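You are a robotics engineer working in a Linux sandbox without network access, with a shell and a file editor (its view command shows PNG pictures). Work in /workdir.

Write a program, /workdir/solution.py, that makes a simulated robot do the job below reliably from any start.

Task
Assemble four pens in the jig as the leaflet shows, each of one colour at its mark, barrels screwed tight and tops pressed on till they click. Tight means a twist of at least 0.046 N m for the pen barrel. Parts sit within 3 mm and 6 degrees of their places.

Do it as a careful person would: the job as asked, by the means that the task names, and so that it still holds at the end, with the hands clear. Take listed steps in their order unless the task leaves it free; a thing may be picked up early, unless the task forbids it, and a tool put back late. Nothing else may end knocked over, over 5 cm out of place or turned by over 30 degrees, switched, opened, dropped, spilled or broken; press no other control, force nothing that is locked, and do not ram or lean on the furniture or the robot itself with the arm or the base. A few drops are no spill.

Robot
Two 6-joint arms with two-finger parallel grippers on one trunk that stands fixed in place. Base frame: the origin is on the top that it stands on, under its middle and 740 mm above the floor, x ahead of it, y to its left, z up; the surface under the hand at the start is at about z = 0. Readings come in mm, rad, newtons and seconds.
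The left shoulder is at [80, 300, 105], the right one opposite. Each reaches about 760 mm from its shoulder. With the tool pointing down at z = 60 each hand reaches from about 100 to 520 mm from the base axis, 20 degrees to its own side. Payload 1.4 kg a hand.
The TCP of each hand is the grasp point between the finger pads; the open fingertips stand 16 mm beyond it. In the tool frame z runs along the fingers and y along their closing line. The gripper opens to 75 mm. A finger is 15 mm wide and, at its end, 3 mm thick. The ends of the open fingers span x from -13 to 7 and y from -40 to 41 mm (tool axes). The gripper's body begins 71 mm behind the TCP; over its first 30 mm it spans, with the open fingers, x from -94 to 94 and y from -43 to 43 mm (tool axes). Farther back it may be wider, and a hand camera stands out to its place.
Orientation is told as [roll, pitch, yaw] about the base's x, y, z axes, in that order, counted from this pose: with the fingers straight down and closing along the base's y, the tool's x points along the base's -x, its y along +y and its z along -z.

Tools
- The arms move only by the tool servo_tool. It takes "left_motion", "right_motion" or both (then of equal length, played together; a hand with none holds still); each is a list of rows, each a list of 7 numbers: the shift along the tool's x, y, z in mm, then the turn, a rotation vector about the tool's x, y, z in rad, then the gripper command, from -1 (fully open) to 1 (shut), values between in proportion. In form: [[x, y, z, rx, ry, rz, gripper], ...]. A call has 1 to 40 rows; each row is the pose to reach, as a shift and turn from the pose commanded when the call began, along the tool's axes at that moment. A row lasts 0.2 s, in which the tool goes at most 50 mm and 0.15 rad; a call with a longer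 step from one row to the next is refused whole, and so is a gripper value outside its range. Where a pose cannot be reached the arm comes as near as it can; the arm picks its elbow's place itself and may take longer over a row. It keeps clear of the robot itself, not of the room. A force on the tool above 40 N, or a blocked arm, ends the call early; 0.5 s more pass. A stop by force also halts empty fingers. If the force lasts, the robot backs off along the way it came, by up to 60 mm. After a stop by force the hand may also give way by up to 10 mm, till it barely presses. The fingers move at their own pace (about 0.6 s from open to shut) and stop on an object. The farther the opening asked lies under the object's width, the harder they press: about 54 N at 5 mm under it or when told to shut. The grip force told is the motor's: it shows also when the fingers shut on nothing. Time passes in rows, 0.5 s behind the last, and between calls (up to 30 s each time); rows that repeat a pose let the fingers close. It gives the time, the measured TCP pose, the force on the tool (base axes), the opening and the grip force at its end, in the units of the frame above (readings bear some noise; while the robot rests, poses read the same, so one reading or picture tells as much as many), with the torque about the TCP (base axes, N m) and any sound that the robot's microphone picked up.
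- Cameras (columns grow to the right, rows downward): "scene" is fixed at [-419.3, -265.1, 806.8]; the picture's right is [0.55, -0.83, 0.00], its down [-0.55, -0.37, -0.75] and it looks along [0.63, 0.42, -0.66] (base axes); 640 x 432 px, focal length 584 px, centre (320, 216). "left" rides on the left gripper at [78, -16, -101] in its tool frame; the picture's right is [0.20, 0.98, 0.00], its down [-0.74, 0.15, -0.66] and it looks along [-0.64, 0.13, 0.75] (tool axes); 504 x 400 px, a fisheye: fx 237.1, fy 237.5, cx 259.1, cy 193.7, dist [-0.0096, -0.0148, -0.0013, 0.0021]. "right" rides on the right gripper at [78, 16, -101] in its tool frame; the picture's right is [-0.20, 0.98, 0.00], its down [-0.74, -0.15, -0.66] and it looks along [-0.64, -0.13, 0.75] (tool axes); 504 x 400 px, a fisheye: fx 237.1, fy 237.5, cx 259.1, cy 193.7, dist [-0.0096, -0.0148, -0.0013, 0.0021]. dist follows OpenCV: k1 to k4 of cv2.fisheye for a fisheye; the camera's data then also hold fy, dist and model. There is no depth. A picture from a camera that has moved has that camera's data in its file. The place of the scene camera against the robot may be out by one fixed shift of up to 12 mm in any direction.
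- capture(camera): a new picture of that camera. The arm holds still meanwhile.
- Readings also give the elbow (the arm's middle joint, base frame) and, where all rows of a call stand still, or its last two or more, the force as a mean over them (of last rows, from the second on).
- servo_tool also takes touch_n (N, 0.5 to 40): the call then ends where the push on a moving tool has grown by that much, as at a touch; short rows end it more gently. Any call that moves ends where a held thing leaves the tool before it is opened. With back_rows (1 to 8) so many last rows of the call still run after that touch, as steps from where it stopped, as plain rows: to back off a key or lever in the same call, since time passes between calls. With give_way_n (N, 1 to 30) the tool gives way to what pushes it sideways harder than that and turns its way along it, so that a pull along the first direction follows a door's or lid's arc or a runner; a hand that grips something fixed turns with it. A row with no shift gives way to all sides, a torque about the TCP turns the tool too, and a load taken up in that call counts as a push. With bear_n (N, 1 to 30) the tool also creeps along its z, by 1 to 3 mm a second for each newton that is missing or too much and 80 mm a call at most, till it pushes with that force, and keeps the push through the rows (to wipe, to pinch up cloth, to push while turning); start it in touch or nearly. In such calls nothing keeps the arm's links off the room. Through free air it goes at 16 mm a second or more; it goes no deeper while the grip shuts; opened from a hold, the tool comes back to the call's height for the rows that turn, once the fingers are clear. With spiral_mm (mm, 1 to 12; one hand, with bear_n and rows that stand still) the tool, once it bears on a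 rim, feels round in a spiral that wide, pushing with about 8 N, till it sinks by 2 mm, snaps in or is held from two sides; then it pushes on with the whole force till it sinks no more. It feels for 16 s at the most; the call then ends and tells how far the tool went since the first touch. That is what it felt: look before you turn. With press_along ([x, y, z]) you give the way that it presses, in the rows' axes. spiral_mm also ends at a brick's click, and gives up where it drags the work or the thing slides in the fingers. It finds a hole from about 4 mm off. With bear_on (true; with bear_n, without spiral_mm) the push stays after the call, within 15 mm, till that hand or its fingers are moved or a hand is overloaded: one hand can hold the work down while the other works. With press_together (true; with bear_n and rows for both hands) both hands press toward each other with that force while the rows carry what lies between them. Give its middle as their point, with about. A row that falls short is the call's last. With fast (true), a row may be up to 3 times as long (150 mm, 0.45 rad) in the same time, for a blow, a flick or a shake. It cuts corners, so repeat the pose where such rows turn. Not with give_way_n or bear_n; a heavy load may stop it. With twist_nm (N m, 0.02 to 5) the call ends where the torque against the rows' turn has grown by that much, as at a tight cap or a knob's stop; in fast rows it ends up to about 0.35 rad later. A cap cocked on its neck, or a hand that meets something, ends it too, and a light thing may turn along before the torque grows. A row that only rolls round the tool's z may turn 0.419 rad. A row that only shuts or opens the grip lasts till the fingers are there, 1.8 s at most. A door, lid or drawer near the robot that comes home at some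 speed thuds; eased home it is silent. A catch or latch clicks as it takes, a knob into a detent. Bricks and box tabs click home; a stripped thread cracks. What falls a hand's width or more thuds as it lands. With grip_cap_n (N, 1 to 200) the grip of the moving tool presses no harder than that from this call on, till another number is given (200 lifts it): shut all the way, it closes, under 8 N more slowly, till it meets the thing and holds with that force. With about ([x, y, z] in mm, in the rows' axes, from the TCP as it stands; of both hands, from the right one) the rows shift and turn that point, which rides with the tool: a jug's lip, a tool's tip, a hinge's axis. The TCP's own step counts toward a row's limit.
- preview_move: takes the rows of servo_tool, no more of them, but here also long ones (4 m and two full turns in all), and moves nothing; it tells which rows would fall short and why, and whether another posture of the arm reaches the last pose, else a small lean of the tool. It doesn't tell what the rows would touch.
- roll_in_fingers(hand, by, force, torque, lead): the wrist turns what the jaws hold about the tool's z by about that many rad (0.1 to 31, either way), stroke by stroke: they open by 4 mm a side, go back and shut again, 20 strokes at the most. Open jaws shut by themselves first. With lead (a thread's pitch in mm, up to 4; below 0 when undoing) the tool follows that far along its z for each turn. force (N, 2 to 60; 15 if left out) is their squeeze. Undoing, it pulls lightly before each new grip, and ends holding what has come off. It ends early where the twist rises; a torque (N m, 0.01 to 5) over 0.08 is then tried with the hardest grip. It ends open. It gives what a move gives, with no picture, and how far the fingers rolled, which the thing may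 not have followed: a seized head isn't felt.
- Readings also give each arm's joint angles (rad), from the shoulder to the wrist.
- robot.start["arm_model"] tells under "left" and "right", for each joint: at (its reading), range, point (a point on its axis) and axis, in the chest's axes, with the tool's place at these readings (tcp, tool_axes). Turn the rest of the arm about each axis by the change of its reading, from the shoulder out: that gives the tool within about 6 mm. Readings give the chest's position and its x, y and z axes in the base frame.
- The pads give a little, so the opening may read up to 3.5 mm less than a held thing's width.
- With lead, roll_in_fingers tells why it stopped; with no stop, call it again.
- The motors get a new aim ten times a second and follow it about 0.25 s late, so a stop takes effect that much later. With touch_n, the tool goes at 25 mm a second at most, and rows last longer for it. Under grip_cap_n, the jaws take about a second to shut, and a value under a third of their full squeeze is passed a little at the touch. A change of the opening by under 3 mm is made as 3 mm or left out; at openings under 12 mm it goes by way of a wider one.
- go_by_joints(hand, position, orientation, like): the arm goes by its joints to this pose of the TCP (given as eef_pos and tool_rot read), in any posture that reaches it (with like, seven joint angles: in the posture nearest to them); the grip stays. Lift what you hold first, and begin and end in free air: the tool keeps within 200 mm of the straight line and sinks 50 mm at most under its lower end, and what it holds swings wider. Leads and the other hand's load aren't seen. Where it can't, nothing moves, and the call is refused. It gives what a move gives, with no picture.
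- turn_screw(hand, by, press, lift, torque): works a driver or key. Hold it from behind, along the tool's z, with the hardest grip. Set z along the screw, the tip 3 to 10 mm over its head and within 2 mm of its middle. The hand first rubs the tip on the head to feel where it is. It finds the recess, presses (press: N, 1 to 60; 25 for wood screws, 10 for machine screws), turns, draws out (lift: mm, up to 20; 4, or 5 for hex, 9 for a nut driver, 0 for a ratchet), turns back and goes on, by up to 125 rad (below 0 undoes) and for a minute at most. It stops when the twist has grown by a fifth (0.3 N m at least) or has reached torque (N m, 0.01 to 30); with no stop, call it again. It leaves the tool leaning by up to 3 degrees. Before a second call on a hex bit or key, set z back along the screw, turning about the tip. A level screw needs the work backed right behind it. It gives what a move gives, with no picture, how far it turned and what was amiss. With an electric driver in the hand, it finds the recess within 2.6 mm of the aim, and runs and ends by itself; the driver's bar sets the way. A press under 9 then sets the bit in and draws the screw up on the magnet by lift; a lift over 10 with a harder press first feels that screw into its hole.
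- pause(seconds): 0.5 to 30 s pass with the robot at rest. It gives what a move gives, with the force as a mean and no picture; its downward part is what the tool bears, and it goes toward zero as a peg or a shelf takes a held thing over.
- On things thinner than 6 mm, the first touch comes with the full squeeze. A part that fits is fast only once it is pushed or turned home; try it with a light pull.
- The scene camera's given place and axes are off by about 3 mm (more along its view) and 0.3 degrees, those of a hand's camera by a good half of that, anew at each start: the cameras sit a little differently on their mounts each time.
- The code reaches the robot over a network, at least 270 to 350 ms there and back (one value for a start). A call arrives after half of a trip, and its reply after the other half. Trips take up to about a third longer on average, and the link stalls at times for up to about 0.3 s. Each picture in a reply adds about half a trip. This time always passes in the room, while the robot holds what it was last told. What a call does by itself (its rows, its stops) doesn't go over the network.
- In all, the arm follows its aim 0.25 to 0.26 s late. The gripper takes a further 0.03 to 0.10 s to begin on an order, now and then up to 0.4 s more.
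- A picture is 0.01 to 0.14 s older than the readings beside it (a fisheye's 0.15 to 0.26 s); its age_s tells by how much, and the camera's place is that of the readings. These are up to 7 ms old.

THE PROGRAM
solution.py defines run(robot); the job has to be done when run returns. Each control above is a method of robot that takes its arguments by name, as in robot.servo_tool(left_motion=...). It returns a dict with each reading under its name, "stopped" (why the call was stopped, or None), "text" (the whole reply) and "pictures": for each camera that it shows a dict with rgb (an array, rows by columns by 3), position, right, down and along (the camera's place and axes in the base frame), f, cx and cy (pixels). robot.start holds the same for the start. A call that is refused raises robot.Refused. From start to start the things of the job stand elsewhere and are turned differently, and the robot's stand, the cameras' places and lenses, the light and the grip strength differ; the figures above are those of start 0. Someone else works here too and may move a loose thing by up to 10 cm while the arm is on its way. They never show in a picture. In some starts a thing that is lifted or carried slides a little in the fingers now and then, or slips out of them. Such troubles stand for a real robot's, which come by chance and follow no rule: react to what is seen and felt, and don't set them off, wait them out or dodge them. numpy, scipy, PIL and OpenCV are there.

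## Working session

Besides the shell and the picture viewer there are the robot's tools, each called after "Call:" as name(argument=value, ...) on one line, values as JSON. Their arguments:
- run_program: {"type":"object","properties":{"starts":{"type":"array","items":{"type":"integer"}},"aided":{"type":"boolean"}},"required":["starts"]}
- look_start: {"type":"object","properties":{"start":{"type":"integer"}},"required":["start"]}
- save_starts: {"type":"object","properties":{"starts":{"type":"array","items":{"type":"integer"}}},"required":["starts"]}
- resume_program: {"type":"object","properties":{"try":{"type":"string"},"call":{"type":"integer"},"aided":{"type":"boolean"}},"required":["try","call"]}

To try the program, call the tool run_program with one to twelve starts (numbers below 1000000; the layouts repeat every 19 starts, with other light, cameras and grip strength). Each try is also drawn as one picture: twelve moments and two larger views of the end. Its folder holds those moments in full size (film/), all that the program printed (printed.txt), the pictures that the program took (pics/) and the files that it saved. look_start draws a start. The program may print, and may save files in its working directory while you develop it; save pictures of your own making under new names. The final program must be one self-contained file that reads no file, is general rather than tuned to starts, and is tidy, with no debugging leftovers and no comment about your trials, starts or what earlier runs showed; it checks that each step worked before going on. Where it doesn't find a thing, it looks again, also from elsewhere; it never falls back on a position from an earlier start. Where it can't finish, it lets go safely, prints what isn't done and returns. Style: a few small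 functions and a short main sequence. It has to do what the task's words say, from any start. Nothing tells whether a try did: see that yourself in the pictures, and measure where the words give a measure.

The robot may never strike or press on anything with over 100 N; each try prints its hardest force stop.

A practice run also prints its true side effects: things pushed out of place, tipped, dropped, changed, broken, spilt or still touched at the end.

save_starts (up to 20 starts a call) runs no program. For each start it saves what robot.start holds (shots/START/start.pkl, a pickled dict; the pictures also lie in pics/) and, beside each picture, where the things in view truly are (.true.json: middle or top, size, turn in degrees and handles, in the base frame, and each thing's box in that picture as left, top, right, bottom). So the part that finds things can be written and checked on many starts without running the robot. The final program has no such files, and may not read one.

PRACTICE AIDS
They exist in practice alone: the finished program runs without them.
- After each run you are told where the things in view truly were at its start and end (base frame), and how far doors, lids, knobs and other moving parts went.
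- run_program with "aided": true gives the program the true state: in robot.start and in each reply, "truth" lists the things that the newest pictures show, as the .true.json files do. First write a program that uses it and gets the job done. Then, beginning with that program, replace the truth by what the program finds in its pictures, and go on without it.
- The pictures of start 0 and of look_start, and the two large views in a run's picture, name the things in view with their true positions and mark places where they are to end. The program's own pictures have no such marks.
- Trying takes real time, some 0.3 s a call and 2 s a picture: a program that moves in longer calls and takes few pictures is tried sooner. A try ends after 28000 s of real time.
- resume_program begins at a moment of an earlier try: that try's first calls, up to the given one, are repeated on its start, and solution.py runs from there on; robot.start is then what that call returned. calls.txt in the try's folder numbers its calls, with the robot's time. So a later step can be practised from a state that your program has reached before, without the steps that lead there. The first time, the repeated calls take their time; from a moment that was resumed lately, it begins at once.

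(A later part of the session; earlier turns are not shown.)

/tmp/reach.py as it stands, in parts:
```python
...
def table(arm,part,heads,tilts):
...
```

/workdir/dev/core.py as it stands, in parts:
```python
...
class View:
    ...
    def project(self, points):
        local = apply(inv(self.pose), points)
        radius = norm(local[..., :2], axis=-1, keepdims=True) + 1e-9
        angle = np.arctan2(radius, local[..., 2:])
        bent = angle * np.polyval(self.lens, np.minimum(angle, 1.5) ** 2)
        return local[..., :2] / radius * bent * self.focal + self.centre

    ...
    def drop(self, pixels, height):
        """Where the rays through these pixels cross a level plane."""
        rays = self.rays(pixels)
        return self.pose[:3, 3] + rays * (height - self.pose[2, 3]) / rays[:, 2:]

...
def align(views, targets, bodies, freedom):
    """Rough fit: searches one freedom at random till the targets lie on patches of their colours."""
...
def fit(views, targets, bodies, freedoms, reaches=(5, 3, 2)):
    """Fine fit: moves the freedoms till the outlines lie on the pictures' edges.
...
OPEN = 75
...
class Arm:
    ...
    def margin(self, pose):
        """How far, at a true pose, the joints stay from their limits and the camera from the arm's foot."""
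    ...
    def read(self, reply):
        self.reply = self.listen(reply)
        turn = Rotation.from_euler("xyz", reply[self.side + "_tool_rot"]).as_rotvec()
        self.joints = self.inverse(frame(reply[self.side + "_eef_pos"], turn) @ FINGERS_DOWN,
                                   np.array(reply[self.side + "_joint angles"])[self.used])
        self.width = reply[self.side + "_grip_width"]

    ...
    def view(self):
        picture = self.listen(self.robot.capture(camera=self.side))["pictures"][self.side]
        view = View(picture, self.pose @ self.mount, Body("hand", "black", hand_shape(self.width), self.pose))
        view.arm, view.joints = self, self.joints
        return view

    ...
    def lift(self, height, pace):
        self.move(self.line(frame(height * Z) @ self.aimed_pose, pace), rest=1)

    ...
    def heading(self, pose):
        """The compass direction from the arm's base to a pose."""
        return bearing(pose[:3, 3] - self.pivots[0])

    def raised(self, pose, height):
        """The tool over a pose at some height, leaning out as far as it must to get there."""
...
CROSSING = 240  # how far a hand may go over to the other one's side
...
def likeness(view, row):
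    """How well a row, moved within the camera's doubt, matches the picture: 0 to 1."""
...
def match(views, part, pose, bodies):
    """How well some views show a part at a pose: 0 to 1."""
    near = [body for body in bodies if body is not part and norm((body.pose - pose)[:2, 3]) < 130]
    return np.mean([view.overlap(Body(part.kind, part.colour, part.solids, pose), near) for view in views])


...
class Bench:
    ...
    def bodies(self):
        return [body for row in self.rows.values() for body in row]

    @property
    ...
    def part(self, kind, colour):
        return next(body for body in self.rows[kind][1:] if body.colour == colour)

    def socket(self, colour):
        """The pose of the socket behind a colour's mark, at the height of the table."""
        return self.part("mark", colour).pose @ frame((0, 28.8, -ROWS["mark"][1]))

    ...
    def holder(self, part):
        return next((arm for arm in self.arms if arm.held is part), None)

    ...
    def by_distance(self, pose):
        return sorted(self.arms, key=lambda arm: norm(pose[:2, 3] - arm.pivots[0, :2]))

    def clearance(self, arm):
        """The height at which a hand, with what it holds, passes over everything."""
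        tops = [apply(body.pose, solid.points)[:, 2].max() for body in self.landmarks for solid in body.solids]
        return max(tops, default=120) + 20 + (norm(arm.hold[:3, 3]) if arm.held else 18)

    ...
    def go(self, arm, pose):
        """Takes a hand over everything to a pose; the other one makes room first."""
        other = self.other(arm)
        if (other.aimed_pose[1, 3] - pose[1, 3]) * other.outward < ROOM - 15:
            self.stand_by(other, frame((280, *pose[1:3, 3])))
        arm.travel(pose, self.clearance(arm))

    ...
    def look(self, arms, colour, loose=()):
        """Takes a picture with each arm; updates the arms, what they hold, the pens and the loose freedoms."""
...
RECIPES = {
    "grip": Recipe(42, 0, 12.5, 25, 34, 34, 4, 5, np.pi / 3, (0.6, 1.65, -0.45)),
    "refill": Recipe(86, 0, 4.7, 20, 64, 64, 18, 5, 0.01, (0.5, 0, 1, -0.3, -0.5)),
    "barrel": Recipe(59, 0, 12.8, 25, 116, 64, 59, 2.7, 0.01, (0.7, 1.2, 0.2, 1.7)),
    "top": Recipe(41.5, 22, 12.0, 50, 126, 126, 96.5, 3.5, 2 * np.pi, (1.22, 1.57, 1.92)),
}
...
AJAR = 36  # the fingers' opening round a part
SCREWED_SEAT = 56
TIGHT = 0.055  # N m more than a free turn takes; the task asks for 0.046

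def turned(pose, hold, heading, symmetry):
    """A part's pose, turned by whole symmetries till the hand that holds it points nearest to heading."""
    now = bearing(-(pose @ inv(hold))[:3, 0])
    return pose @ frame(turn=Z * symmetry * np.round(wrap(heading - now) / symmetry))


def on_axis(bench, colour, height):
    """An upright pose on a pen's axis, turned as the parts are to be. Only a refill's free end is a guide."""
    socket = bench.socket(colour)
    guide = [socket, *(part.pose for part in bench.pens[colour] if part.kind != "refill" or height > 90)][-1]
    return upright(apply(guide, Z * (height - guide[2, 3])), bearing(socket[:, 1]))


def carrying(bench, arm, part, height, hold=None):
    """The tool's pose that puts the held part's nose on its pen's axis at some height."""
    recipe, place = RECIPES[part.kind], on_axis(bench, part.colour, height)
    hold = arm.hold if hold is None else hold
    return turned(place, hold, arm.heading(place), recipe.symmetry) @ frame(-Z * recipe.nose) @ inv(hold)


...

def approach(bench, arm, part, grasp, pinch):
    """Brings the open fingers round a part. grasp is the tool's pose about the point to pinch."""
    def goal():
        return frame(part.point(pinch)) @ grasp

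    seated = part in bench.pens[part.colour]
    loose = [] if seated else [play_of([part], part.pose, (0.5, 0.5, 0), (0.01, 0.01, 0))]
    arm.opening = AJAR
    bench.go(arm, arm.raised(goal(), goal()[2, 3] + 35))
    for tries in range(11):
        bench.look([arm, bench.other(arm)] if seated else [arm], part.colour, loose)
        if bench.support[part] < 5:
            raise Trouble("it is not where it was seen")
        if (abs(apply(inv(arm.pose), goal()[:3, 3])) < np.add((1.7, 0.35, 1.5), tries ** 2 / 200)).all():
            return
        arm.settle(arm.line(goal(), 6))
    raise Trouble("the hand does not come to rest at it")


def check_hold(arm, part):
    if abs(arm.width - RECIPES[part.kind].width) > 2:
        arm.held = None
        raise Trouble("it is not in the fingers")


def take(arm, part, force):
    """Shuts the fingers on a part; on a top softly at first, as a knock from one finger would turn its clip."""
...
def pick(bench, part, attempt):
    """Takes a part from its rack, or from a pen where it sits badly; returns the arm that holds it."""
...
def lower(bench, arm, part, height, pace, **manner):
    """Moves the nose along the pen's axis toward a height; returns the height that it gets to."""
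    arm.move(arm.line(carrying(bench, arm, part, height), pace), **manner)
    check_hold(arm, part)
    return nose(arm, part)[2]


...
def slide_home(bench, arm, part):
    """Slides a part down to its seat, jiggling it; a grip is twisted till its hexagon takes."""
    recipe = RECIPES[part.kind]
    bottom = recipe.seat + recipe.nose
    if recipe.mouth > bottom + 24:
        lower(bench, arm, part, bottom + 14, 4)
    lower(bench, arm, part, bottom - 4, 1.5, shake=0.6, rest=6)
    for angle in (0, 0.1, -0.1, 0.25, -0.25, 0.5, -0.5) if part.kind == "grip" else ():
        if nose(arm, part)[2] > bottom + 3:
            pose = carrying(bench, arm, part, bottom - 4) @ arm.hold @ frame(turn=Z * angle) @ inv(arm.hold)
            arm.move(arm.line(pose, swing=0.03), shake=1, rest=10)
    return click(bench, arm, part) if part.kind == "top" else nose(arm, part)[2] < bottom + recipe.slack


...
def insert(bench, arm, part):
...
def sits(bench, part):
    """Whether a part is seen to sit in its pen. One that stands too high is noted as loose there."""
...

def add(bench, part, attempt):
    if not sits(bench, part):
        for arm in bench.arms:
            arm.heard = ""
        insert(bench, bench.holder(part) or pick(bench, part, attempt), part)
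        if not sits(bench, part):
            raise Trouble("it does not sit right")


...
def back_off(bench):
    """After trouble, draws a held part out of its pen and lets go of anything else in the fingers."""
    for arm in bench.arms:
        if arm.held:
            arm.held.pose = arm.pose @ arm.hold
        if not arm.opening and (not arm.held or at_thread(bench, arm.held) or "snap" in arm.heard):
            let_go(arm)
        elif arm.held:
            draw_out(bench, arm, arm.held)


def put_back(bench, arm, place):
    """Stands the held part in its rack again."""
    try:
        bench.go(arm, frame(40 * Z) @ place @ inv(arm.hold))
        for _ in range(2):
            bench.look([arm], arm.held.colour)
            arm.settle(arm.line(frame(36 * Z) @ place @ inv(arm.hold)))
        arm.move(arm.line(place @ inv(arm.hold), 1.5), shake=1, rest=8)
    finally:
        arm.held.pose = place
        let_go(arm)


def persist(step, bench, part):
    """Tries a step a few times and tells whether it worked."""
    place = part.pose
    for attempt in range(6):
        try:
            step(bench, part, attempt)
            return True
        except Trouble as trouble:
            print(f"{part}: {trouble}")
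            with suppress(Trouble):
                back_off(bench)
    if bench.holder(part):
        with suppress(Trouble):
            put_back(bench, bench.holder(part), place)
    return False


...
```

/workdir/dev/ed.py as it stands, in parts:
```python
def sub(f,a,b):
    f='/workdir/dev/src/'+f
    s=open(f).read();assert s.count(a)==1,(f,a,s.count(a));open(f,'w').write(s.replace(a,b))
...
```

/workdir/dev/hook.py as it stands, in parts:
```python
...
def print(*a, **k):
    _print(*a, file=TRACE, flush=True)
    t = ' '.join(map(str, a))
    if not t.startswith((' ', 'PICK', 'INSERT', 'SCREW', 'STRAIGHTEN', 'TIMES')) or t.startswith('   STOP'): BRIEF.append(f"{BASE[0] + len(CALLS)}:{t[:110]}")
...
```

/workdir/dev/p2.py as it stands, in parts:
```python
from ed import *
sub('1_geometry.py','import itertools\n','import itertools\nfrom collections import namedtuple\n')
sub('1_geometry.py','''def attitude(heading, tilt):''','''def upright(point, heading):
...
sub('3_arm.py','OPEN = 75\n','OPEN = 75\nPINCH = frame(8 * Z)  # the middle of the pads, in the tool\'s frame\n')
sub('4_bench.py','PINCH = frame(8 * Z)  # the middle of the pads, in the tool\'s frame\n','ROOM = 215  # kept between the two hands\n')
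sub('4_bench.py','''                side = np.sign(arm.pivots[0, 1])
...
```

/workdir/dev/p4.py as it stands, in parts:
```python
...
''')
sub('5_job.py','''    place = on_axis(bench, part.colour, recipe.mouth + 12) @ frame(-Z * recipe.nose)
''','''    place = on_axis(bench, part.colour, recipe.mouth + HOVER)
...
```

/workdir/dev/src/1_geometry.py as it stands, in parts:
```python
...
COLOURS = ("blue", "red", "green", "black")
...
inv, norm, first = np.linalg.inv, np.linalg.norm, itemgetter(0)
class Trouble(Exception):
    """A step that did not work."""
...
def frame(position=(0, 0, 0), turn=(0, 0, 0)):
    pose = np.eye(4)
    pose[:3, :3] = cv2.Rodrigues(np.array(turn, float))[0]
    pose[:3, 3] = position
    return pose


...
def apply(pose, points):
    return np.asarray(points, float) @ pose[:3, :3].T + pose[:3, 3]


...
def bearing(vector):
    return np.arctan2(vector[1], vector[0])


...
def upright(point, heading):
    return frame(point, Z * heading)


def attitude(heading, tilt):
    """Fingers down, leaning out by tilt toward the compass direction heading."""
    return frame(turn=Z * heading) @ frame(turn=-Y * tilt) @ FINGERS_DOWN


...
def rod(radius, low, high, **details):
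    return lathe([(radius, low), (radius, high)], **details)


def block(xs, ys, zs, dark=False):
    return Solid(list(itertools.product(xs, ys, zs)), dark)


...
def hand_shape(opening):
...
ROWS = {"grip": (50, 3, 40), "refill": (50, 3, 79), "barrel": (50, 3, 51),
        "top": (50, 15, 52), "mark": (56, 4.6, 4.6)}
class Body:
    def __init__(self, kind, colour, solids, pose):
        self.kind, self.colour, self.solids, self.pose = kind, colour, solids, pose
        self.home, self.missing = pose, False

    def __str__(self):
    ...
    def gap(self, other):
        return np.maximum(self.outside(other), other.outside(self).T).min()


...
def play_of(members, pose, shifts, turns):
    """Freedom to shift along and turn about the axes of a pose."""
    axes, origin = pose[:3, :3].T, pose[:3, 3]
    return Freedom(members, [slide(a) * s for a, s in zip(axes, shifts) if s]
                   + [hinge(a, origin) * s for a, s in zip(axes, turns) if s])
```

```bash
cd /workdir/dev; cp solution_027.py ../solution.py; for f in fl6.py fl7.py fl8.py fl9.py; do echo "#### $f"; cat $f; done; ls /workdir/runs | tail -40
```

```text
#### fl6.py
from fl2 import *
import time
def middle_of(part): return part.solids[0].points[:, 2].mean()
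def on_side(part, middle, direction):
    return frame(middle, Z * direction) @ frame(turn=Y * np.pi / 2) @ frame(-Z * middle_of(part))
def stray_poses(view, part, bodies):
    mask = (view.labels == COLOURS.index(part.colour)).astype(np.uint8)
    for body in bodies:
        for solid in body.solids:
            if solid.dark and body.colour == part.colour:
                outline = cv2.convexHull(view.project(apply(body.pose, solid.points)).round().astype(np.int32))
                cv2.fillConvexPoly(mask, outline, 0)
    _, patches, stats, _ = cv2.connectedComponentsWithStats(cv2.morphologyEx(mask, cv2.MORPH_OPEN, np.ones((3, 3))))
    for k in np.flatnonzero((stats[:, 4] > 40) & (stats[:, 4] < 2000)):
        pixels = np.argwhere(patches == k)[:, ::-1]
        yield upright(view.drop(pixels, middle_of(part)).mean(0) * (1, 1, 0), 0)
        for floor in 0, 30:
            points = view.drop(pixels, floor + RECIPES[part.kind].width / 2)
            yield on_side(part, points.mean(0), bearing(np.linalg.eigh(np.cov(points.T))[1][:, -1]))
def glint(views, part, pose):
    total = 0
    for view in views:
        grey = view.picture["rgb"].mean(2).astype(np.float32)
        busy = abs(cv2.GaussianBlur(grey,(0,0),0.7) - cv2.GaussianBlur(grey, (0, 0), 2.0)) / (cv2.GaussianBlur(grey, (0, 0), 5)+10)
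        mask = np.zeros(grey.shape, np.uint8)
        for solid in part.solids[::-1]:
            cv2.fillConvexPoly(mask, cv2.convexHull((16*view.project(apply(pose, solid.points))).round().astype(np.int32)), int(not solid.dark), shift=4)
        total += busy[mask > 0].mean() if mask.any() else 0
    return total
if __name__=='__main__':
  tiles=[]; OUT=[]
  for s,colour,kind,E,T in cases():
    if kind=='top': continue
    b=bench_of(E[0]); part=b.part(kind,colour); t0=time.time()
    views=[view_of(e['views'][0]) for e in E]
    others=[x for x in b.bodies if x is not part and x.pose[2,3]>-100]
    cands=[]
    for v in views:
        P=[p for p in stray_poses(v,part,others) if norm(p[:2,3]-E[0]['spot'][:2])<300]
        P=sorted(((match([v],part,p,others),p) for p in P),key=first)[-4:]
        cands+=[p for m,p in P if m>0.2]
    res=[]
    for p in cands:
        part.pose=p; lying=p[2,2]<0.5
        f=play_of([part],p@frame(Z*middle_of(part)),(2.5,3,3) if lying else (3,3,1.5),(0.06,0.05,0) if lying else (0.02,0.02,0))
        align(views,[part],others+[part],f); fit(views,[part],others+[part],[f])
        res.append((sorted(match([v],part,part.pose,others) for v in views)[::-1],part.pose))
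    if not res: print(s,colour,kind,'NONE'); continue
    res.sort(key=lambda r:-sum(r[0][:2])); sc,pose=res[0]
    good=[v for v in views if match([v],part,pose,others)>0.4]
    flip=pose@frame(2*middle_of(part)*Z,X*np.pi); g=[glint(good,part,p) for p in (pose,flip)]
    OUT.append((s,colour,kind,pose))
    if g[1]>g[0] and pose[2,2]<0.5: pose=flip
    L={'grip':60,'refill':98,'barrel':70}[kind]
    shift=b.socket('blue')[:3,3]-np.round((b.socket('blue')[:3,3]-(230,104,0))/50)*50-(230,104,0)
    c=apply(pose,Z*L/2)-shift*(1,1,0)
    wrong=[r[0][1] for r in res if norm(apply(r[1],Z*middle_of(part))-apply(pose,Z*middle_of(part)))>10 or abs(r[1][:3,2]@pose[:3,2])<0.9]
    print(s,colour,kind,np.round(np.array(sc)*100),'wrong %.2f'%max(wrong,default=0),'err',c-T['centre'],'tilt %.0f/%d'%(np.degrees(np.arccos(pose[2,2])),T['tilt']),'yaw %.1f'%np.degrees(wrap(bearing(pose[:,2])-np.radians(T['yaw']),np.pi)),'glint %.2f'%(max(g)/(min(g)+1e-9)),len(cands),'%.1fs'%(time.time()-t0),flush=True)
    v=max(views,key=lambda v:match([v],part,pose,others)); p=v.project(apply(pose,Z*L/2)[None])[0]
    im=Image.fromarray(v.picture['rgb']).crop((int(p[0])-60,int(p[1])-60,int(p[0])+60,int(p[1])+60)).resize((300,300),Image.BICUBIC); D=ImageDraw.Draw(im)
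    q=(v.project(apply(pose,[Z*-8,Z*(L+5)]))-p.astype(int)+60.5)*2.5
    D.ellipse([*(q[0]-4),*(q[0]+4)],outline=(255,255,0)); D.point(tuple(q[1]),fill=(0,255,255)); D.text((3,3),f"{s} {colour} {kind} {max(g)/(min(g)+1e-9):.2f}",fill=(255,255,0)); tiles.append(im)
  S=Image.new('RGB',(300*6,300*((len(tiles)+5)//6)))
  for k,t in enumerate(tiles): S.paste(t,(300*(k%6),300*(k//6)))
  S.save('/tmp/a.png'); pickle.dump(OUT,open('fl6.pkl','wb'))
#### fl7.py
from fl6 import *
OUT={(s,c,k):p for s,c,k,p in pickle.load(open('fl6.pkl','rb'))}
DATA=[]
for s,colour,kind,E,T in cases():
    if kind=='top' or not 60<T['tilt']<120: continue
    pose=OUT[s,colour,kind]
    if norm(apply(pose,Z*35)[:2]-T['centre'][:2])>75 or pose[2,2]>0.5: continue
    b=bench_of(E[0]); part=b.part(kind,colour); others=[x for x in b.bodies if x is not part and x.pose[2,3]>-100]
    views=[view_of(e['views'][0]) for e in E]
    DATA.append((s,colour,kind,pose,[(e['views'][0],match([v],part,pose,others)) for v,e in zip(views,E)]))
pickle.dump(DATA,open('fl7.pkl','wb'))
rows=[]
for s,colour,kind,pose,V in DATA:
    if kind=='refill': continue
    part=Body(kind,colour,SHAPES[kind],pose); m=middle_of(part); row=[]
    for e,sc in V:
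        v=view_of(e); a=pose[:3,2]; side=np.cross(a,part.point(m)-v.pose[:3,3]); side/=norm(side)
        P=part.point(m)+np.arange(-48,48,0.25)[None,:,None]*a+np.arange(-13,13,0.25)[:,None,None]*side
        px=v.project(P).astype(np.float32)
        im=cv2.remap(v.picture['rgb'],px[...,0],px[...,1],cv2.INTER_CUBIC)
        cv2.putText(im,f'{s} {sc:.2f} {np.degrees(np.arcsin(a@(part.point(m)-v.pose[:3,3])/norm(part.point(m)-v.pose[:3,3]))):.0f}',(2,12),0,0.4,(255,255,0)); row.append(im)
    rows.append(np.hstack(row))
Image.fromarray(np.vstack(rows)).save('/tmp/a.png')
#### fl8.py
from fl6 import *
DATA=pickle.load(open('fl7.pkl','rb'))
TELL={'grip':(16,19),'refill':(15,50),'barrel':(1,4)}
def nose_shows(view,part,pose):
    side=np.cross(pose[:3,2],part.point(middle_of(part))-view.pose[:3,3]); side/=norm(side)
    hw={'grip':6,'refill':3.5,'barrel':5}[part.kind]
    points=apply(pose,np.outer(np.linspace(*TELL[part.kind],12),Z))[:,None]+np.linspace(-hw,hw,13)[:,None]*side
    px=view.project(points)
    if not view.inside(px).all(): return np.nan
    return np.median(map_coordinates(view.ink,px.T[::-1],order=1).std(0))
for s,colour,kind,pose,V in DATA:
    part=Body(kind,colour,SHAPES[kind],pose); m=middle_of(part); out=''
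    for e,sc in V:
        v=view_of(e); d=part.point(m)-v.pose[:3,3]; ang=np.degrees(np.arcsin(pose[:3,2]@d/norm(d)))
        a,b=[nose_shows(v,part,p) for p in (pose,pose@frame(2*m*Z,X*np.pi))]
        out+=f' | {ang:4.0f}° {sc:.2f} {a:5.1f} {b:5.1f} {"L" if a>b else "R" if b>a else "-"}'
    print(s.ljust(8),colour.ljust(5),kind.ljust(6),out)
#### fl9.py
from fl6 import *
DATA=pickle.load(open('fl7.pkl','rb'))
for prof in ([(5.2,12.5),(7.09,20),(7.09,50)],[(5.0,13),(7.09,22),(7.09,50)]):
  S=[lathe(prof,dark=True,sides=6),rod(4.7,50,60),lathe([(2,0),(4.7,12.5)],sides=8)]
  print(prof)
  for s,colour,kind,pose,V in DATA:
    if kind!='grip': continue
    out=''
    for e,sc in V+[(None,0)]:
        vs=[view_of(e)] if e else [view_of(e) for e,sc in V if sc>0.6]; v=vs[0]; r=[]
        if e and sc<0.6: out+=' |'+' '*27; continue
        for p in (pose@frame(1.7*Z,Z*np.pi/6),pose@frame(64.3*Z,X*np.pi)@frame(turn=Z*np.pi/6)):
            part=Body(kind,colour,S,p); f=play_of([part],p@frame(31*Z),(1,1.5,1.5),(0.03,0.02,0))
            sup=fit(vs,[part],[part],[f],(3,2))[part]; r.append((sup,match(vs,part,part.pose,[])))
        d=part.point(31)-v.pose[:3,3]; ang=np.degrees(np.arcsin(pose[:3,2]@d/norm(d)))
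        out+=f' | {ang:4.0f}° {r[0][0]-r[1][0]:6.1f} {100*(r[0][1]-r[1][1]):6.1f}  {"L" if r[0][0]>r[1][0] else "R"}{"L" if r[0][1]>r[1][1] else "R"}   '
    print(s.ljust(8),colour.ljust(5),'R' if s in('start10','start4','start15','start6') else 'L',out)
025_start22
025_start31415
025_start44
025_start67
026_start382
026_start383
026_start384
026_start385
026_start386
026_start388
026_start390
026_start392
026_start393
026_start395
026_start402
026_start409
027_start500
027_start501
027_start502
027_start503
027_start504
027_start505
027_start506
027_start507
027_start508
027_start509
027_start510
027_start511
028_start0
028_start1
028_start10
028_start12
028_start13
028_start15
028_start2
028_start3
028_start4
028_start6
028_start7
028_start8
```

```bash
cd /workdir/dev; for f in fl3.py fl4.py fl5.py; do echo "#### $f"; cat $f; done; nproc
```

```text
#### fl3.py
from fl2 import *
TIP=frame(15.5*Z)
def free(b,arm,pose,opening,part):
    x=b.socket('red')[0,3]
    around=Body('fixture','black',[block((-500,900),(-900,900),(-99,-3)),rod(45,0,300),block((x+200,900),(-900,900),(0,60)),block((x+225,900),(-900,900),(0,400))],np.eye(4))
    hand=full_hand(pose,opening)
    return arm.margin(pose)>0.06 and all(hand.gap(o)>3*(o.kind!='fixture') for o in [around,*b.landmarks] if o is not part)
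def plans(b,part,tilts):
    r=RECIPES[part.kind]; out=[]
    for tilt in tilts:
      for arm in b.arms:
        if part.point(r.pinch)[1]*arm.outward<-CROSSING: continue
        for pinch in (r.pinch,r.pinch-15):
          R=part.pose@attitude(np.pi*(tilt<0),tilt); R[:3,3]=part.point(pinch)-Z*(r.width/2-6*np.cos(tilt))
          g=R@inv(TIP); hold=inv(g)@part.pose
          if not(free(b,arm,g,r.width+14,part) and arm.margin(frame(35*Z)@g)>0.05 and arm.margin(arm.raised(g,200))>0.03): continue
          ok=[]
          for h in np.radians(np.arange(-180,180,15)):
            ends=[turned(on_axis(b,part.colour,z),hold,h,0.01)@inv(hold) for z in (r.seat-4,r.summit+HOVER)]
            if min(map(arm.margin,ends))>0.06 and free(b,arm,ends[0],AJAR,part): ok.append(int(round(np.degrees(h))))
          if ok: out.append((arm.side[0],tilt,pinch)); break
    return out
if __name__=='__main__':
  n=0;good={}
  for s,colour,kind,E,T in cases():
    if kind=='top' or not 60<T['tilt']<120: continue
    b=bench_of(E[0]); part=b.part(kind,colour)
    for k in list(RECIPES)[:list(RECIPES).index(kind)+1]:
        for c in COLOURS:
            p=b.part(k,c)
            if p is not part: b.seat(p,RECIPES[k].seat)
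    shift=b.socket('blue')[:3,3]-np.round((b.socket('blue')[:3,3]-(230,104,0))/50)*50-(230,104,0)
    res=[]
    for flip in (0,180):
        L={'grip':60,'refill':98,'barrel':70}[kind]
        part.pose=frame(T['centre']+shift*(1,1,0),Z*np.radians(T['yaw']+flip))@frame(turn=Y*np.pi/2)@frame(-Z*L/2)
        P=plans(b,part,(1.0,1.2,1.4,-1.0,-1.2,-1.4)); res.append(P)
        good.setdefault(kind,[]).append((bool(P),any(p[1]>0 for p in P),any(0<p[1]<1.3 for p in P)))
    print(s,colour,kind,T['centre'],T['yaw'],res[0],'||',res[1],flush=True)
  print({k:np.mean(v,0) for k,v in good.items()})
#### fl4.py
from fl3 import *
def stage1(b,part):
    r=RECIPES[part.kind]; out=[]
    for arm in b.arms:
      for roll in (0,np.pi):
        for pinch in (r.pinch-10,r.pinch-25,r.pinch,r.pinch-40):
          if pinch<15 or part.point(pinch)[1]*arm.outward<-CROSSING: continue
          R=part.pose@attitude(roll,np.pi/2*(1 if roll==0 else -1)); R[:3,3]=part.point(pinch)-Z*(r.width/2)
          g=R@inv(TIP)
          if free(b,arm,g,r.width+12,part) and arm.margin(frame(35*Z)@g)>0.05 and arm.margin(arm.raised(g,190))>0.03: out.append((arm.side[0],round(roll),pinch)); break
    return out
good={};seen=set()
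for s,colour,kind,E,T in cases():
    if kind=='top' or not 60<T['tilt']<120: continue
    b=bench_of(E[0]); part=b.part(kind,colour)
    for k in list(RECIPES)[:list(RECIPES).index(kind)+1]:
        for c in COLOURS:
            p=b.part(k,c)
            if p is not part: b.seat(p,RECIPES[k].seat)
    shift=b.socket('blue')[:3,3]-np.round((b.socket('blue')[:3,3]-(230,104,0))/50)*50-(230,104,0)
    res=[]
    for flip in (0,180):
        L={'grip':60,'refill':98,'barrel':70}[kind]
        part.pose=frame(T['centre']+shift*(1,1,0),Z*np.radians(T['yaw']+flip))@frame(turn=Y*np.pi/2)@frame(-Z*L/2)
        P=stage1(b,part); res.append(P); good.setdefault(kind,[]).append(bool(P))
    print(s,colour,kind,T['centre'],T['yaw'],res[0],'||',res[1],flush=True)
print({k:np.mean(v,0) for k,v in good.items()})
# stage 2
for s,colour,kind,E,T in cases():
    if kind=='top': continue
    b=bench_of(E[0]); key=(kind,)+tuple(((b.socket('blue')[:2,3]-(230,104))/50).round())
    if key in seen: continue
    seen.add(key); r=RECIPES[kind]
    for k in list(RECIPES)[:list(RECIPES).index(kind)+1]:
        for c in COLOURS: b.seat(b.part(k,c),RECIPES[k].seat)
    mid=(b.socket('red')+b.socket('green'))[:3,3]/2+(100,0,0)
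    msg=f'{key}'
    for arm in b.arms:
        h=arm.heading(frame(mid))+arm.outward*np.pi/2
        part=Body(kind,'red',SHAPES[kind],frame(mid+Z*r.width/2,Z*h)@frame(turn=Y*np.pi/2)@frame(-Z*r.pinch))
        R=part.pose@attitude(0,1.0); R[:3,3]=part.point(r.pinch)-Z*(r.width/2-3); g=R@inv(TIP); hold=inv(g)@part.pose
        hand=full_hand(g,r.width+12)
        msg+=f' | {arm.side[0]} m {arm.margin(g):.2f} {arm.margin(frame(40*Z)@g):.2f} {arm.margin(arm.raised(g,220)):.2f} gap {min(hand.gap(o) for o in b.bodies):.0f} down {[round(arm.margin(frame(mid)@attitude(h-k*np.pi*arm.outward,0)@inv(TIP)),2) for k in (0,1)]}'
        for f in (0.6,):
            ms=[];gs=[]
            for c in COLOURS:
                ends=[turned(on_axis(b,c,z),hold,f*arm.heading(b.socket(c)),0.01)@inv(hold) for z in (r.seat-4,r.summit+HOVER)]
                ms.append(min(map(arm.margin,ends))); hand=full_hand(ends[0],AJAR)
                gs.append(min(hand.gap(o) for o in b.bodies+[Body('f','black',[rod(45,0,300),block((-500,900),(-900,900),(-99,0))],np.eye(4))] if o not in b.pens[c]))
            msg+=f' end m {min(ms):.2f} gap {min(gs):.0f}'
    print(msg)
#### fl5.py
from fl3 import *
def stage1(b,part):
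    r=RECIPES[part.kind]; out=[]
    for arm in b.arms:
      for roll in (1,-1):
       for tilt in (1.0,1.3,1.57,1.85,2.15):
        for pinch in (r.pinch,r.pinch-20,r.pinch-45):
          if pinch<10 or part.point(pinch)[1]*arm.outward<-CROSSING: continue
          R=part.pose@attitude(np.pi*(roll<0),tilt*roll); R[:3,3]=part.point(pinch)-Z*(r.width/2-6*abs(np.cos(tilt)))
          g=R@inv(TIP)
          if free(b,arm,g,r.width+12,part) and arm.margin(frame(35*Z)@g)>0.05 and arm.margin(arm.raised(g,190))>0.03: out.append(f'{arm.side[0]}{tilt*roll}/{pinch}'); break
    return out
good={};seen=set(); rng=np.random.default_rng(0)
for s,colour,kind,E,T in cases():
    if kind=='top' or not 60<T['tilt']<120: continue
    b=bench_of(E[0]); part=b.part(kind,colour)
    rack=b.rows[kind][0].pose
    order=sorted(COLOURS, key=lambda colour: -norm((b.socket(colour) - rack)[:2, 3]))
    for k in list(RECIPES)[:list(RECIPES).index(kind)+1]:
        for c in COLOURS:
            p=b.part(k,c)
            if k!=kind or order.index(c)<order.index(colour): b.seat(p,RECIPES[k].seat)
    shift=b.socket('blue')[:3,3]-np.round((b.socket('blue')[:3,3]-(230,104,0))/50)*50-(230,104,0)
    res=[]
    for flip in (0,180):
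        L={'grip':60,'refill':98,'barrel':70}[kind]
        part.pose=frame(T['centre']+shift*(1,1,0),Z*np.radians(T['yaw']+flip))@frame(turn=Y*np.pi/2)@frame(-Z*L/2)
        P=stage1(b,part); res.append(' '.join(P)); good.setdefault(kind,[]).append(bool(P))
    print(s,colour,kind,T['centre'],T['yaw'],res[0][:60],'||',res[1][:60],flush=True)
print({k:np.mean(v,0) for k,v in good.items()})
2
```

```bash
cd /workdir/dev; cat fl2.py; cat > /tmp/e.py <<'EOF'
import sys; sys.path.insert(0,'/workdir/dev')
from ed import *
sub('1_geometry.py','''        self.home, self.missing = pose, False
''','''        self.missing = False
''')
sub('4_bench.py','''        return [body for row in self.rows.values() for body in row]
''','''        return [body for row in self.rows.values() for body in row if not body.missing]
''')
sub('5_job.py','''SCREWED_SEAT = 56
''','''STEEP = 1.0  # the hand's lean with a part that it has taken up from lying
SCREWED_SEAT = 56
''')
sub('5_job.py','''def carrying(bench, arm, part, height, hold=None):
''','''def is_steep(hold):
    return -hold[2, 2] < np.cos(STEEP - 0.12)


def carrying(bench, arm, part, height, hold=None):
''')
sub('5_job.py','''    return turned(place, hold, arm.heading(place), recipe.symmetry) @ frame(-Z * recipe.nose) @ inv(hold)
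''','''    share, symmetry = (0.6, 0.01) if is_steep(hold) else (1, recipe.symmetry)
    return turned(place, hold, share * arm.heading(place), symmetry) @ frame(-Z * recipe.nose) @ inv(hold)
''')
sub('5_job.py','''def approach(bench, arm, part, grasp, pinch):
''','''def approach(bench, arm, part, grasp, pinch, opening=AJAR):
''')
sub('5_job.py','''    loose = [] if seated else [play_of([part], part.pose, (0.5, 0.5, 0), (0.01, 0.01, 0))]
    arm.opening = AJAR
''','''    loose = [] if seated else [play_at_rest(part, 1)]
    arm.opening = opening
''')
sub('5_job.py','''        if bench.support[part] < 5:
''','''        if bench.support[part] < 5:
            part.missing = not seated
''')
sub('5_job.py','''        arm.held = None
        raise Trouble("it is not in the fingers")
''','''        part.missing, arm.held = arm.held is part, None
        raise Trouble("it is not in the fingers")
''')
sub('5_job.py','''    lower(bench, arm, part, bottom - 4, 1.5, shake=0.6, rest=6)
''','''    lower(bench, arm, part, bottom - 4, 1.5, shake=0.6, rest=6)
    if is_steep(arm.hold):
        return True
''')
sub('5_job.py','''def add(bench, part, attempt):
    if not sits(bench, part):
        for arm in bench.arms:
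            arm.heard = ""
        insert(bench, bench.holder(part) or pick(bench, part, attempt), part)
''','''def add(bench, part, attempt):
    if part.missing:
        search(bench, part)
    if not sits(bench, part):
        for arm in bench.arms:
            arm.heard = ""
        insert(bench, bench.holder(part) or (pick_up if lies(part) else pick)(bench, part, attempt), part)
''')
sub('5_job.py','''            arm.held.pose = arm.pose @ arm.hold
        if not arm.opening''','''            arm.held.pose = arm.pose @ arm.hold
            with suppress(Trouble):
                check_hold(arm, arm.held)
        if not arm.opening''')
sub('5_job.py','''    """Stands the held part in its rack again."""''','''    """Sets the held part down, in its rack or on the table."""''')
sub('5_job.py','''    if bench.holder(part):
        with suppress(Trouble):
            put_back(bench, bench.holder(part), place)
''','''    if arm := bench.holder(part):
        with suppress(Trouble):
            put_back(bench, arm, clear_place(bench, arm, part, arm.hold) if is_steep(arm.hold) else place)
''')
sub('5_job.py','''def persist(step, bench, part):
''','''# ---------------------------------------------------------------- fallen parts

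FINGERTIP = frame(15.5 * Z)
CAMERA = block((5, 96), (-36, 36), (-125, -80))
TRUNK = rod(45, 0, 300)
DEPTH = 200  # of the free table beyond the jig
SWEEP = [np.array([x, y, 0]) for x in (170, 320) for y in (-300, -100, 100, 300)]


def lies(part):
    return part.pose[2, 2] < 0.7


def waist(part):
    """The height on a part of the middle of its colour."""
    heights = part.solids[0].points[:, 2]
    return (heights.min() + heights.max()) / 2


def on_side(point, direction, height):
    """A lying pose with a part's given height at a point; its x points down."""
    return frame(point, Z * direction) @ frame(turn=Y * np.pi / 2) @ frame(-Z * height)


def play_at_rest(part, scale):
    if lies(part):
        return play_of([part], part.pose @ frame(Z * waist(part)), [scale] * 3, [scale / 50, scale / 50, 0])
    return play_of([part], part.pose, (scale / 2, scale / 2, scale - 1), (0.01, 0.01, 0))


def stray_poses(view, part, bodies):
    """How a part would stand or lie, on the table or a rack, to make a patch that no known body explains."""
    mask = (view.labels == COLOURS.index(part.colour)).astype(np.uint8)
    for body in bodies:
        for solid in (s for s in body.solids if s.dark and body.colour == part.colour):
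            cv2.fillConvexPoly(mask, cv2.convexHull(view.project(apply(body.pose, solid.points)).astype(np.int32)), 0)
    _, numbers, stats, _ = cv2.connectedComponentsWithStats(cv2.morphologyEx(mask, cv2.MORPH_OPEN, np.ones((3, 3))))
    _, foot, height = ROWS[part.kind]
    for k, floor in itertools.product(np.flatnonzero((stats[:, 4] > 40) & (stats[:, 4] < 2000)), (0, 30)):
        pixels = np.argwhere(numbers == k)[:, ::-1]
        yield upright(view.drop(pixels, floor + height).mean(0) + Z * (foot - height), bearing(part.pose[:, 0]))
        points = view.drop(pixels, floor + RECIPES[part.kind].width / 2)
        yield on_side(points.mean(0), bearing(np.linalg.eigh(np.cov(points.T))[1][:, -1]), waist(part))


def glint(view, part):
    """How much a view's brightness varies across where a part's bare nose would be."""
    across = np.cross(part.pose[:3, 2], part.point(0) - view.pose[:3, 3])
    nose_length, radius = part.solids[0].points[:, 2].min(), 0.4 * RECIPES[part.kind].width + 1
    points = apply(part.pose, np.outer(np.linspace(0.2, 0.8, 12) * nose_length, Z))
    pixels = view.project(points[:, None] + np.outer(np.linspace(-radius, radius, 13), across / norm(across)))
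    return np.median(map_coordinates(view.ink, pixels.T[::-1], order=1, mode="nearest").std(0))


def spot(bench, views, part):
    """The pose of a missing part that some views bear out best, with its likeness."""
    def settled(pose):
        stray = Body(part.kind, part.colour, part.solids, pose)
        freedom = play_at_rest(stray, 3)
        align(views, [stray], [stray, *bench.bodies], freedom)
        fit(views, [stray], [stray, *bench.bodies], [freedom])
        return np.mean(sorted(match([view], part, stray.pose, bench.bodies) for view in views)[-2:]), stray

    guesses = [on_axis(bench, part.colour, RECIPES[part.kind].seat + rise) for rise in (0, 8, 16)]
    guesses += stray_poses(views[-1], part, bench.bodies)
    guesses.sort(key=lambda pose: match(views[-1:], part, pose, bench.bodies))
    score, stray = max(map(settled, guesses[-5:]), key=first)
    if lies(stray):
        ways = (score, stray), settled(stray.pose @ frame(2 * waist(part) * Z, np.pi * X))
        shine = 0.003 * (part.kind != "grip")
        score, stray = max(ways, key=lambda way: way[0] + shine * np.mean([glint(v, way[1]) for v in views[-2:]]))
    return score, stray.pose


def look_down(bench, part, point):
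    """A view from over a place on the table."""
    place = frame(np.clip(point, (170, -340, 0), (340, 340, 0)))
    arm = bench.by_distance(place)[0]
    arm.opening = OPEN
    bench.go(arm, arm.raised(place @ attitude(0.6 * arm.heading(place), 0), bench.clearance(arm)))
    bench.look([arm], part.colour)
    return bench.views[0]


def search(bench, part):
    """Looks over the table for a missing part, from where it was last known outward."""
    for point in [part.point(0), *sorted(SWEEP, key=lambda point: norm(point - part.point(0)))]:
        views = [look_down(bench, part, point)]
        score, pose = spot(bench, views, part)
        if score > 0.4:
            views += [look_down(bench, part, apply(pose, Z * waist(part)) + Y * side) for side in (35, -35)]
            score, pose = spot(bench, views, part)
            if score > 0.55:
                part.pose, part.missing = pose, False
                return
    raise Trouble("it is nowhere to be seen")


def table_hold(part, tilt, back=0):
    """A lying part's pose in a hand whose fingertips touch the table. A tilt below 0 turns the hand round."""
    recipe = RECIPES[part.kind]
    tip = (recipe.width / 2 - 6 * abs(np.cos(tilt)), 0, recipe.pinch * (1 - back))
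    return FINGERTIP @ inv(frame(tip) @ attitude(np.pi * (tilt < 0), tilt))


def can_take(bench, arm, part, tool):
    """Whether a hand can come down to a pose at a lying part."""
    far = block(bench.socket(part.colour)[0, 3] + DEPTH + np.array([0, 99]), (-999, 999), (0, 400))
    hand = Body("hand", "black", hand_shape(RECIPES[part.kind].width + 12) + [CAMERA], tool)
    around = [Body("fixture", "black", [TRUNK, far], np.eye(4)), *bench.landmarks]
    return (tool[1, 3] * arm.outward > -CROSSING and arm.margin(tool) > 0.06
            and all(hand.gap(body) > 1 + 4 * (body.kind != "fixture") for body in around if body is not part)
            and arm.margin(arm.raised(tool, bench.clearance(arm) + 60)) > 0.03)


def clear_place(bench, arm, part, hold):
    """Where a hand can lay a part down behind the jig so that it can be taken steeply."""
    middle = np.mean([bench.socket(colour)[:3, 3] for colour in COLOURS], axis=0)
    for depth, side, taker in itertools.product((110, 135, 85), (0, 60, -60), bench.arms):
        point = middle + (depth, side, RECIPES[part.kind].width / 2)
        place = on_side(point, taker.heading(frame(point)) + taker.outward * np.pi / 2, RECIPES[part.kind].pinch)
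        laid = Body(part.kind, part.colour, part.solids, place)
        if (all(laid.gap(body) > 10 for body in bench.landmarks if body is not part)
                and can_take(bench, arm, part, place @ inv(hold))
                and can_take(bench, taker, part, place @ inv(table_hold(part, STEEP)))):
            return place
    raise Trouble("there is no room to lay it down")


def grab(bench, arm, part, hold):
    """Takes a lying part with the fingertips on the table."""
    recipe = RECIPES[part.kind]
    grasp = frame(10 * Z - part.point(recipe.pinch)) @ part.pose @ inv(hold)
    approach(bench, arm, part, grasp, recipe.pinch, recipe.width + 12)
    arm.lift(-15, 2)
    take(arm, part, recipe.squeeze)
    arm.held = part
    arm.lift(45, 6)
    check_hold(arm, part)


def pick_up(bench, part, attempt):
    """Takes up a lying part so that it can be stood in its pen, if need be after moving it to a clear place."""
    def takers(hold):
        return [arm for arm in bench.by_distance(part.pose) if can_take(bench, arm, part, part.pose @ inv(hold))]

    def moves():
        for tilt, side, back in itertools.product((1.57, 1.3, 1.85, 1.0, 2.15), (1, -1), (0.3, 0, 0.5)):
            hold = table_hold(part, side * tilt, back)
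            for arm in takers(hold):
                with suppress(Trouble):
                    yield arm, hold, clear_place(bench, arm, part, hold)

    if part.kind == "top":
        raise Trouble("it has fallen over, and its clip cannot be set from there")
    steep = table_hold(part, STEEP)
    if not takers(steep):
        for arm, hold, place in itertools.islice(moves(), 1):
            grab(bench, arm, part, hold)
            put_back(bench, arm, place)
    for arm in takers(steep):
        grab(bench, arm, part, steep)
        return arm
    raise Trouble("it lies where the fingers cannot get at it")


# ---------------------------------------------------------------- the sequence

def persist(step, bench, part):
''')
EOF
python3 /tmp/e.py && python3 - <<'EOF'
import glob
src=''.join(open(f).read() for f in sorted(glob.glob('/workdir/dev/src/*.py')))
open('/workdir/dev/core.py','w').write(src)
compile(src,'x','exec'); print(len(src.splitlines()))
EOF
```

```text
from fl1 import *
exec(open('hook.py').read().split('class Spy')[0].replace("open('trace.txt', 'w')","sys.stdout"))
import builtins; print=builtins.print
def bench_of(e):
    b = Bench.__new__(Bench); b.rows = {}
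    for row, kind, c, p in e['bodies']:
        b.rows.setdefault(row, []).append(Body(kind, c, FIXTURES[row] if kind == 'fixture' else SHAPES[kind], p.copy()))
    b.pens = {c: [] for c in COLOURS}; b.wobbles={c: [] for c in COLOURS}
    b.arms = []
    for d in e['arms']:
        a = Arm.__new__(Arm); vars(a).update(d); a.reply = {}; a.held=None; b.arms.append(a)
    return b
def full_hand(pose,opening):
    return Body('hand','black',hand_shape(opening)+[block((5,96),(-36,36),(-125,-80))],pose)
if __name__=='__main__':
  seen=set()
  for s,colour,kind,E,T in cases():
    b=bench_of(E[0]); key=tuple((b.socket('blue')[:2,3]/25).round())
    if key in seen: continue
    seen.add(key); print(s,b.socket('blue')[:2,3])
    for arm in b.arms:
      for colour in ('blue','black'):
        for tilt in (55,65,80,-55):
            line=''
            for h in range(-180,180,10):
                pose=frame(b.socket(colour)[:3,3]+Z*125)@attitude(np.radians(h),np.radians(tilt))@inv(PINCH)
                m=min(arm.margin(pose),arm.margin(frame(-50*Z)@pose))
                line+='#' if m>0.15 else '+' if m>0.05 else '|' if h%90==0 else '.'
            print(arm.side.ljust(5),colour.ljust(5),f'{tilt:4d}',line)
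1460
```

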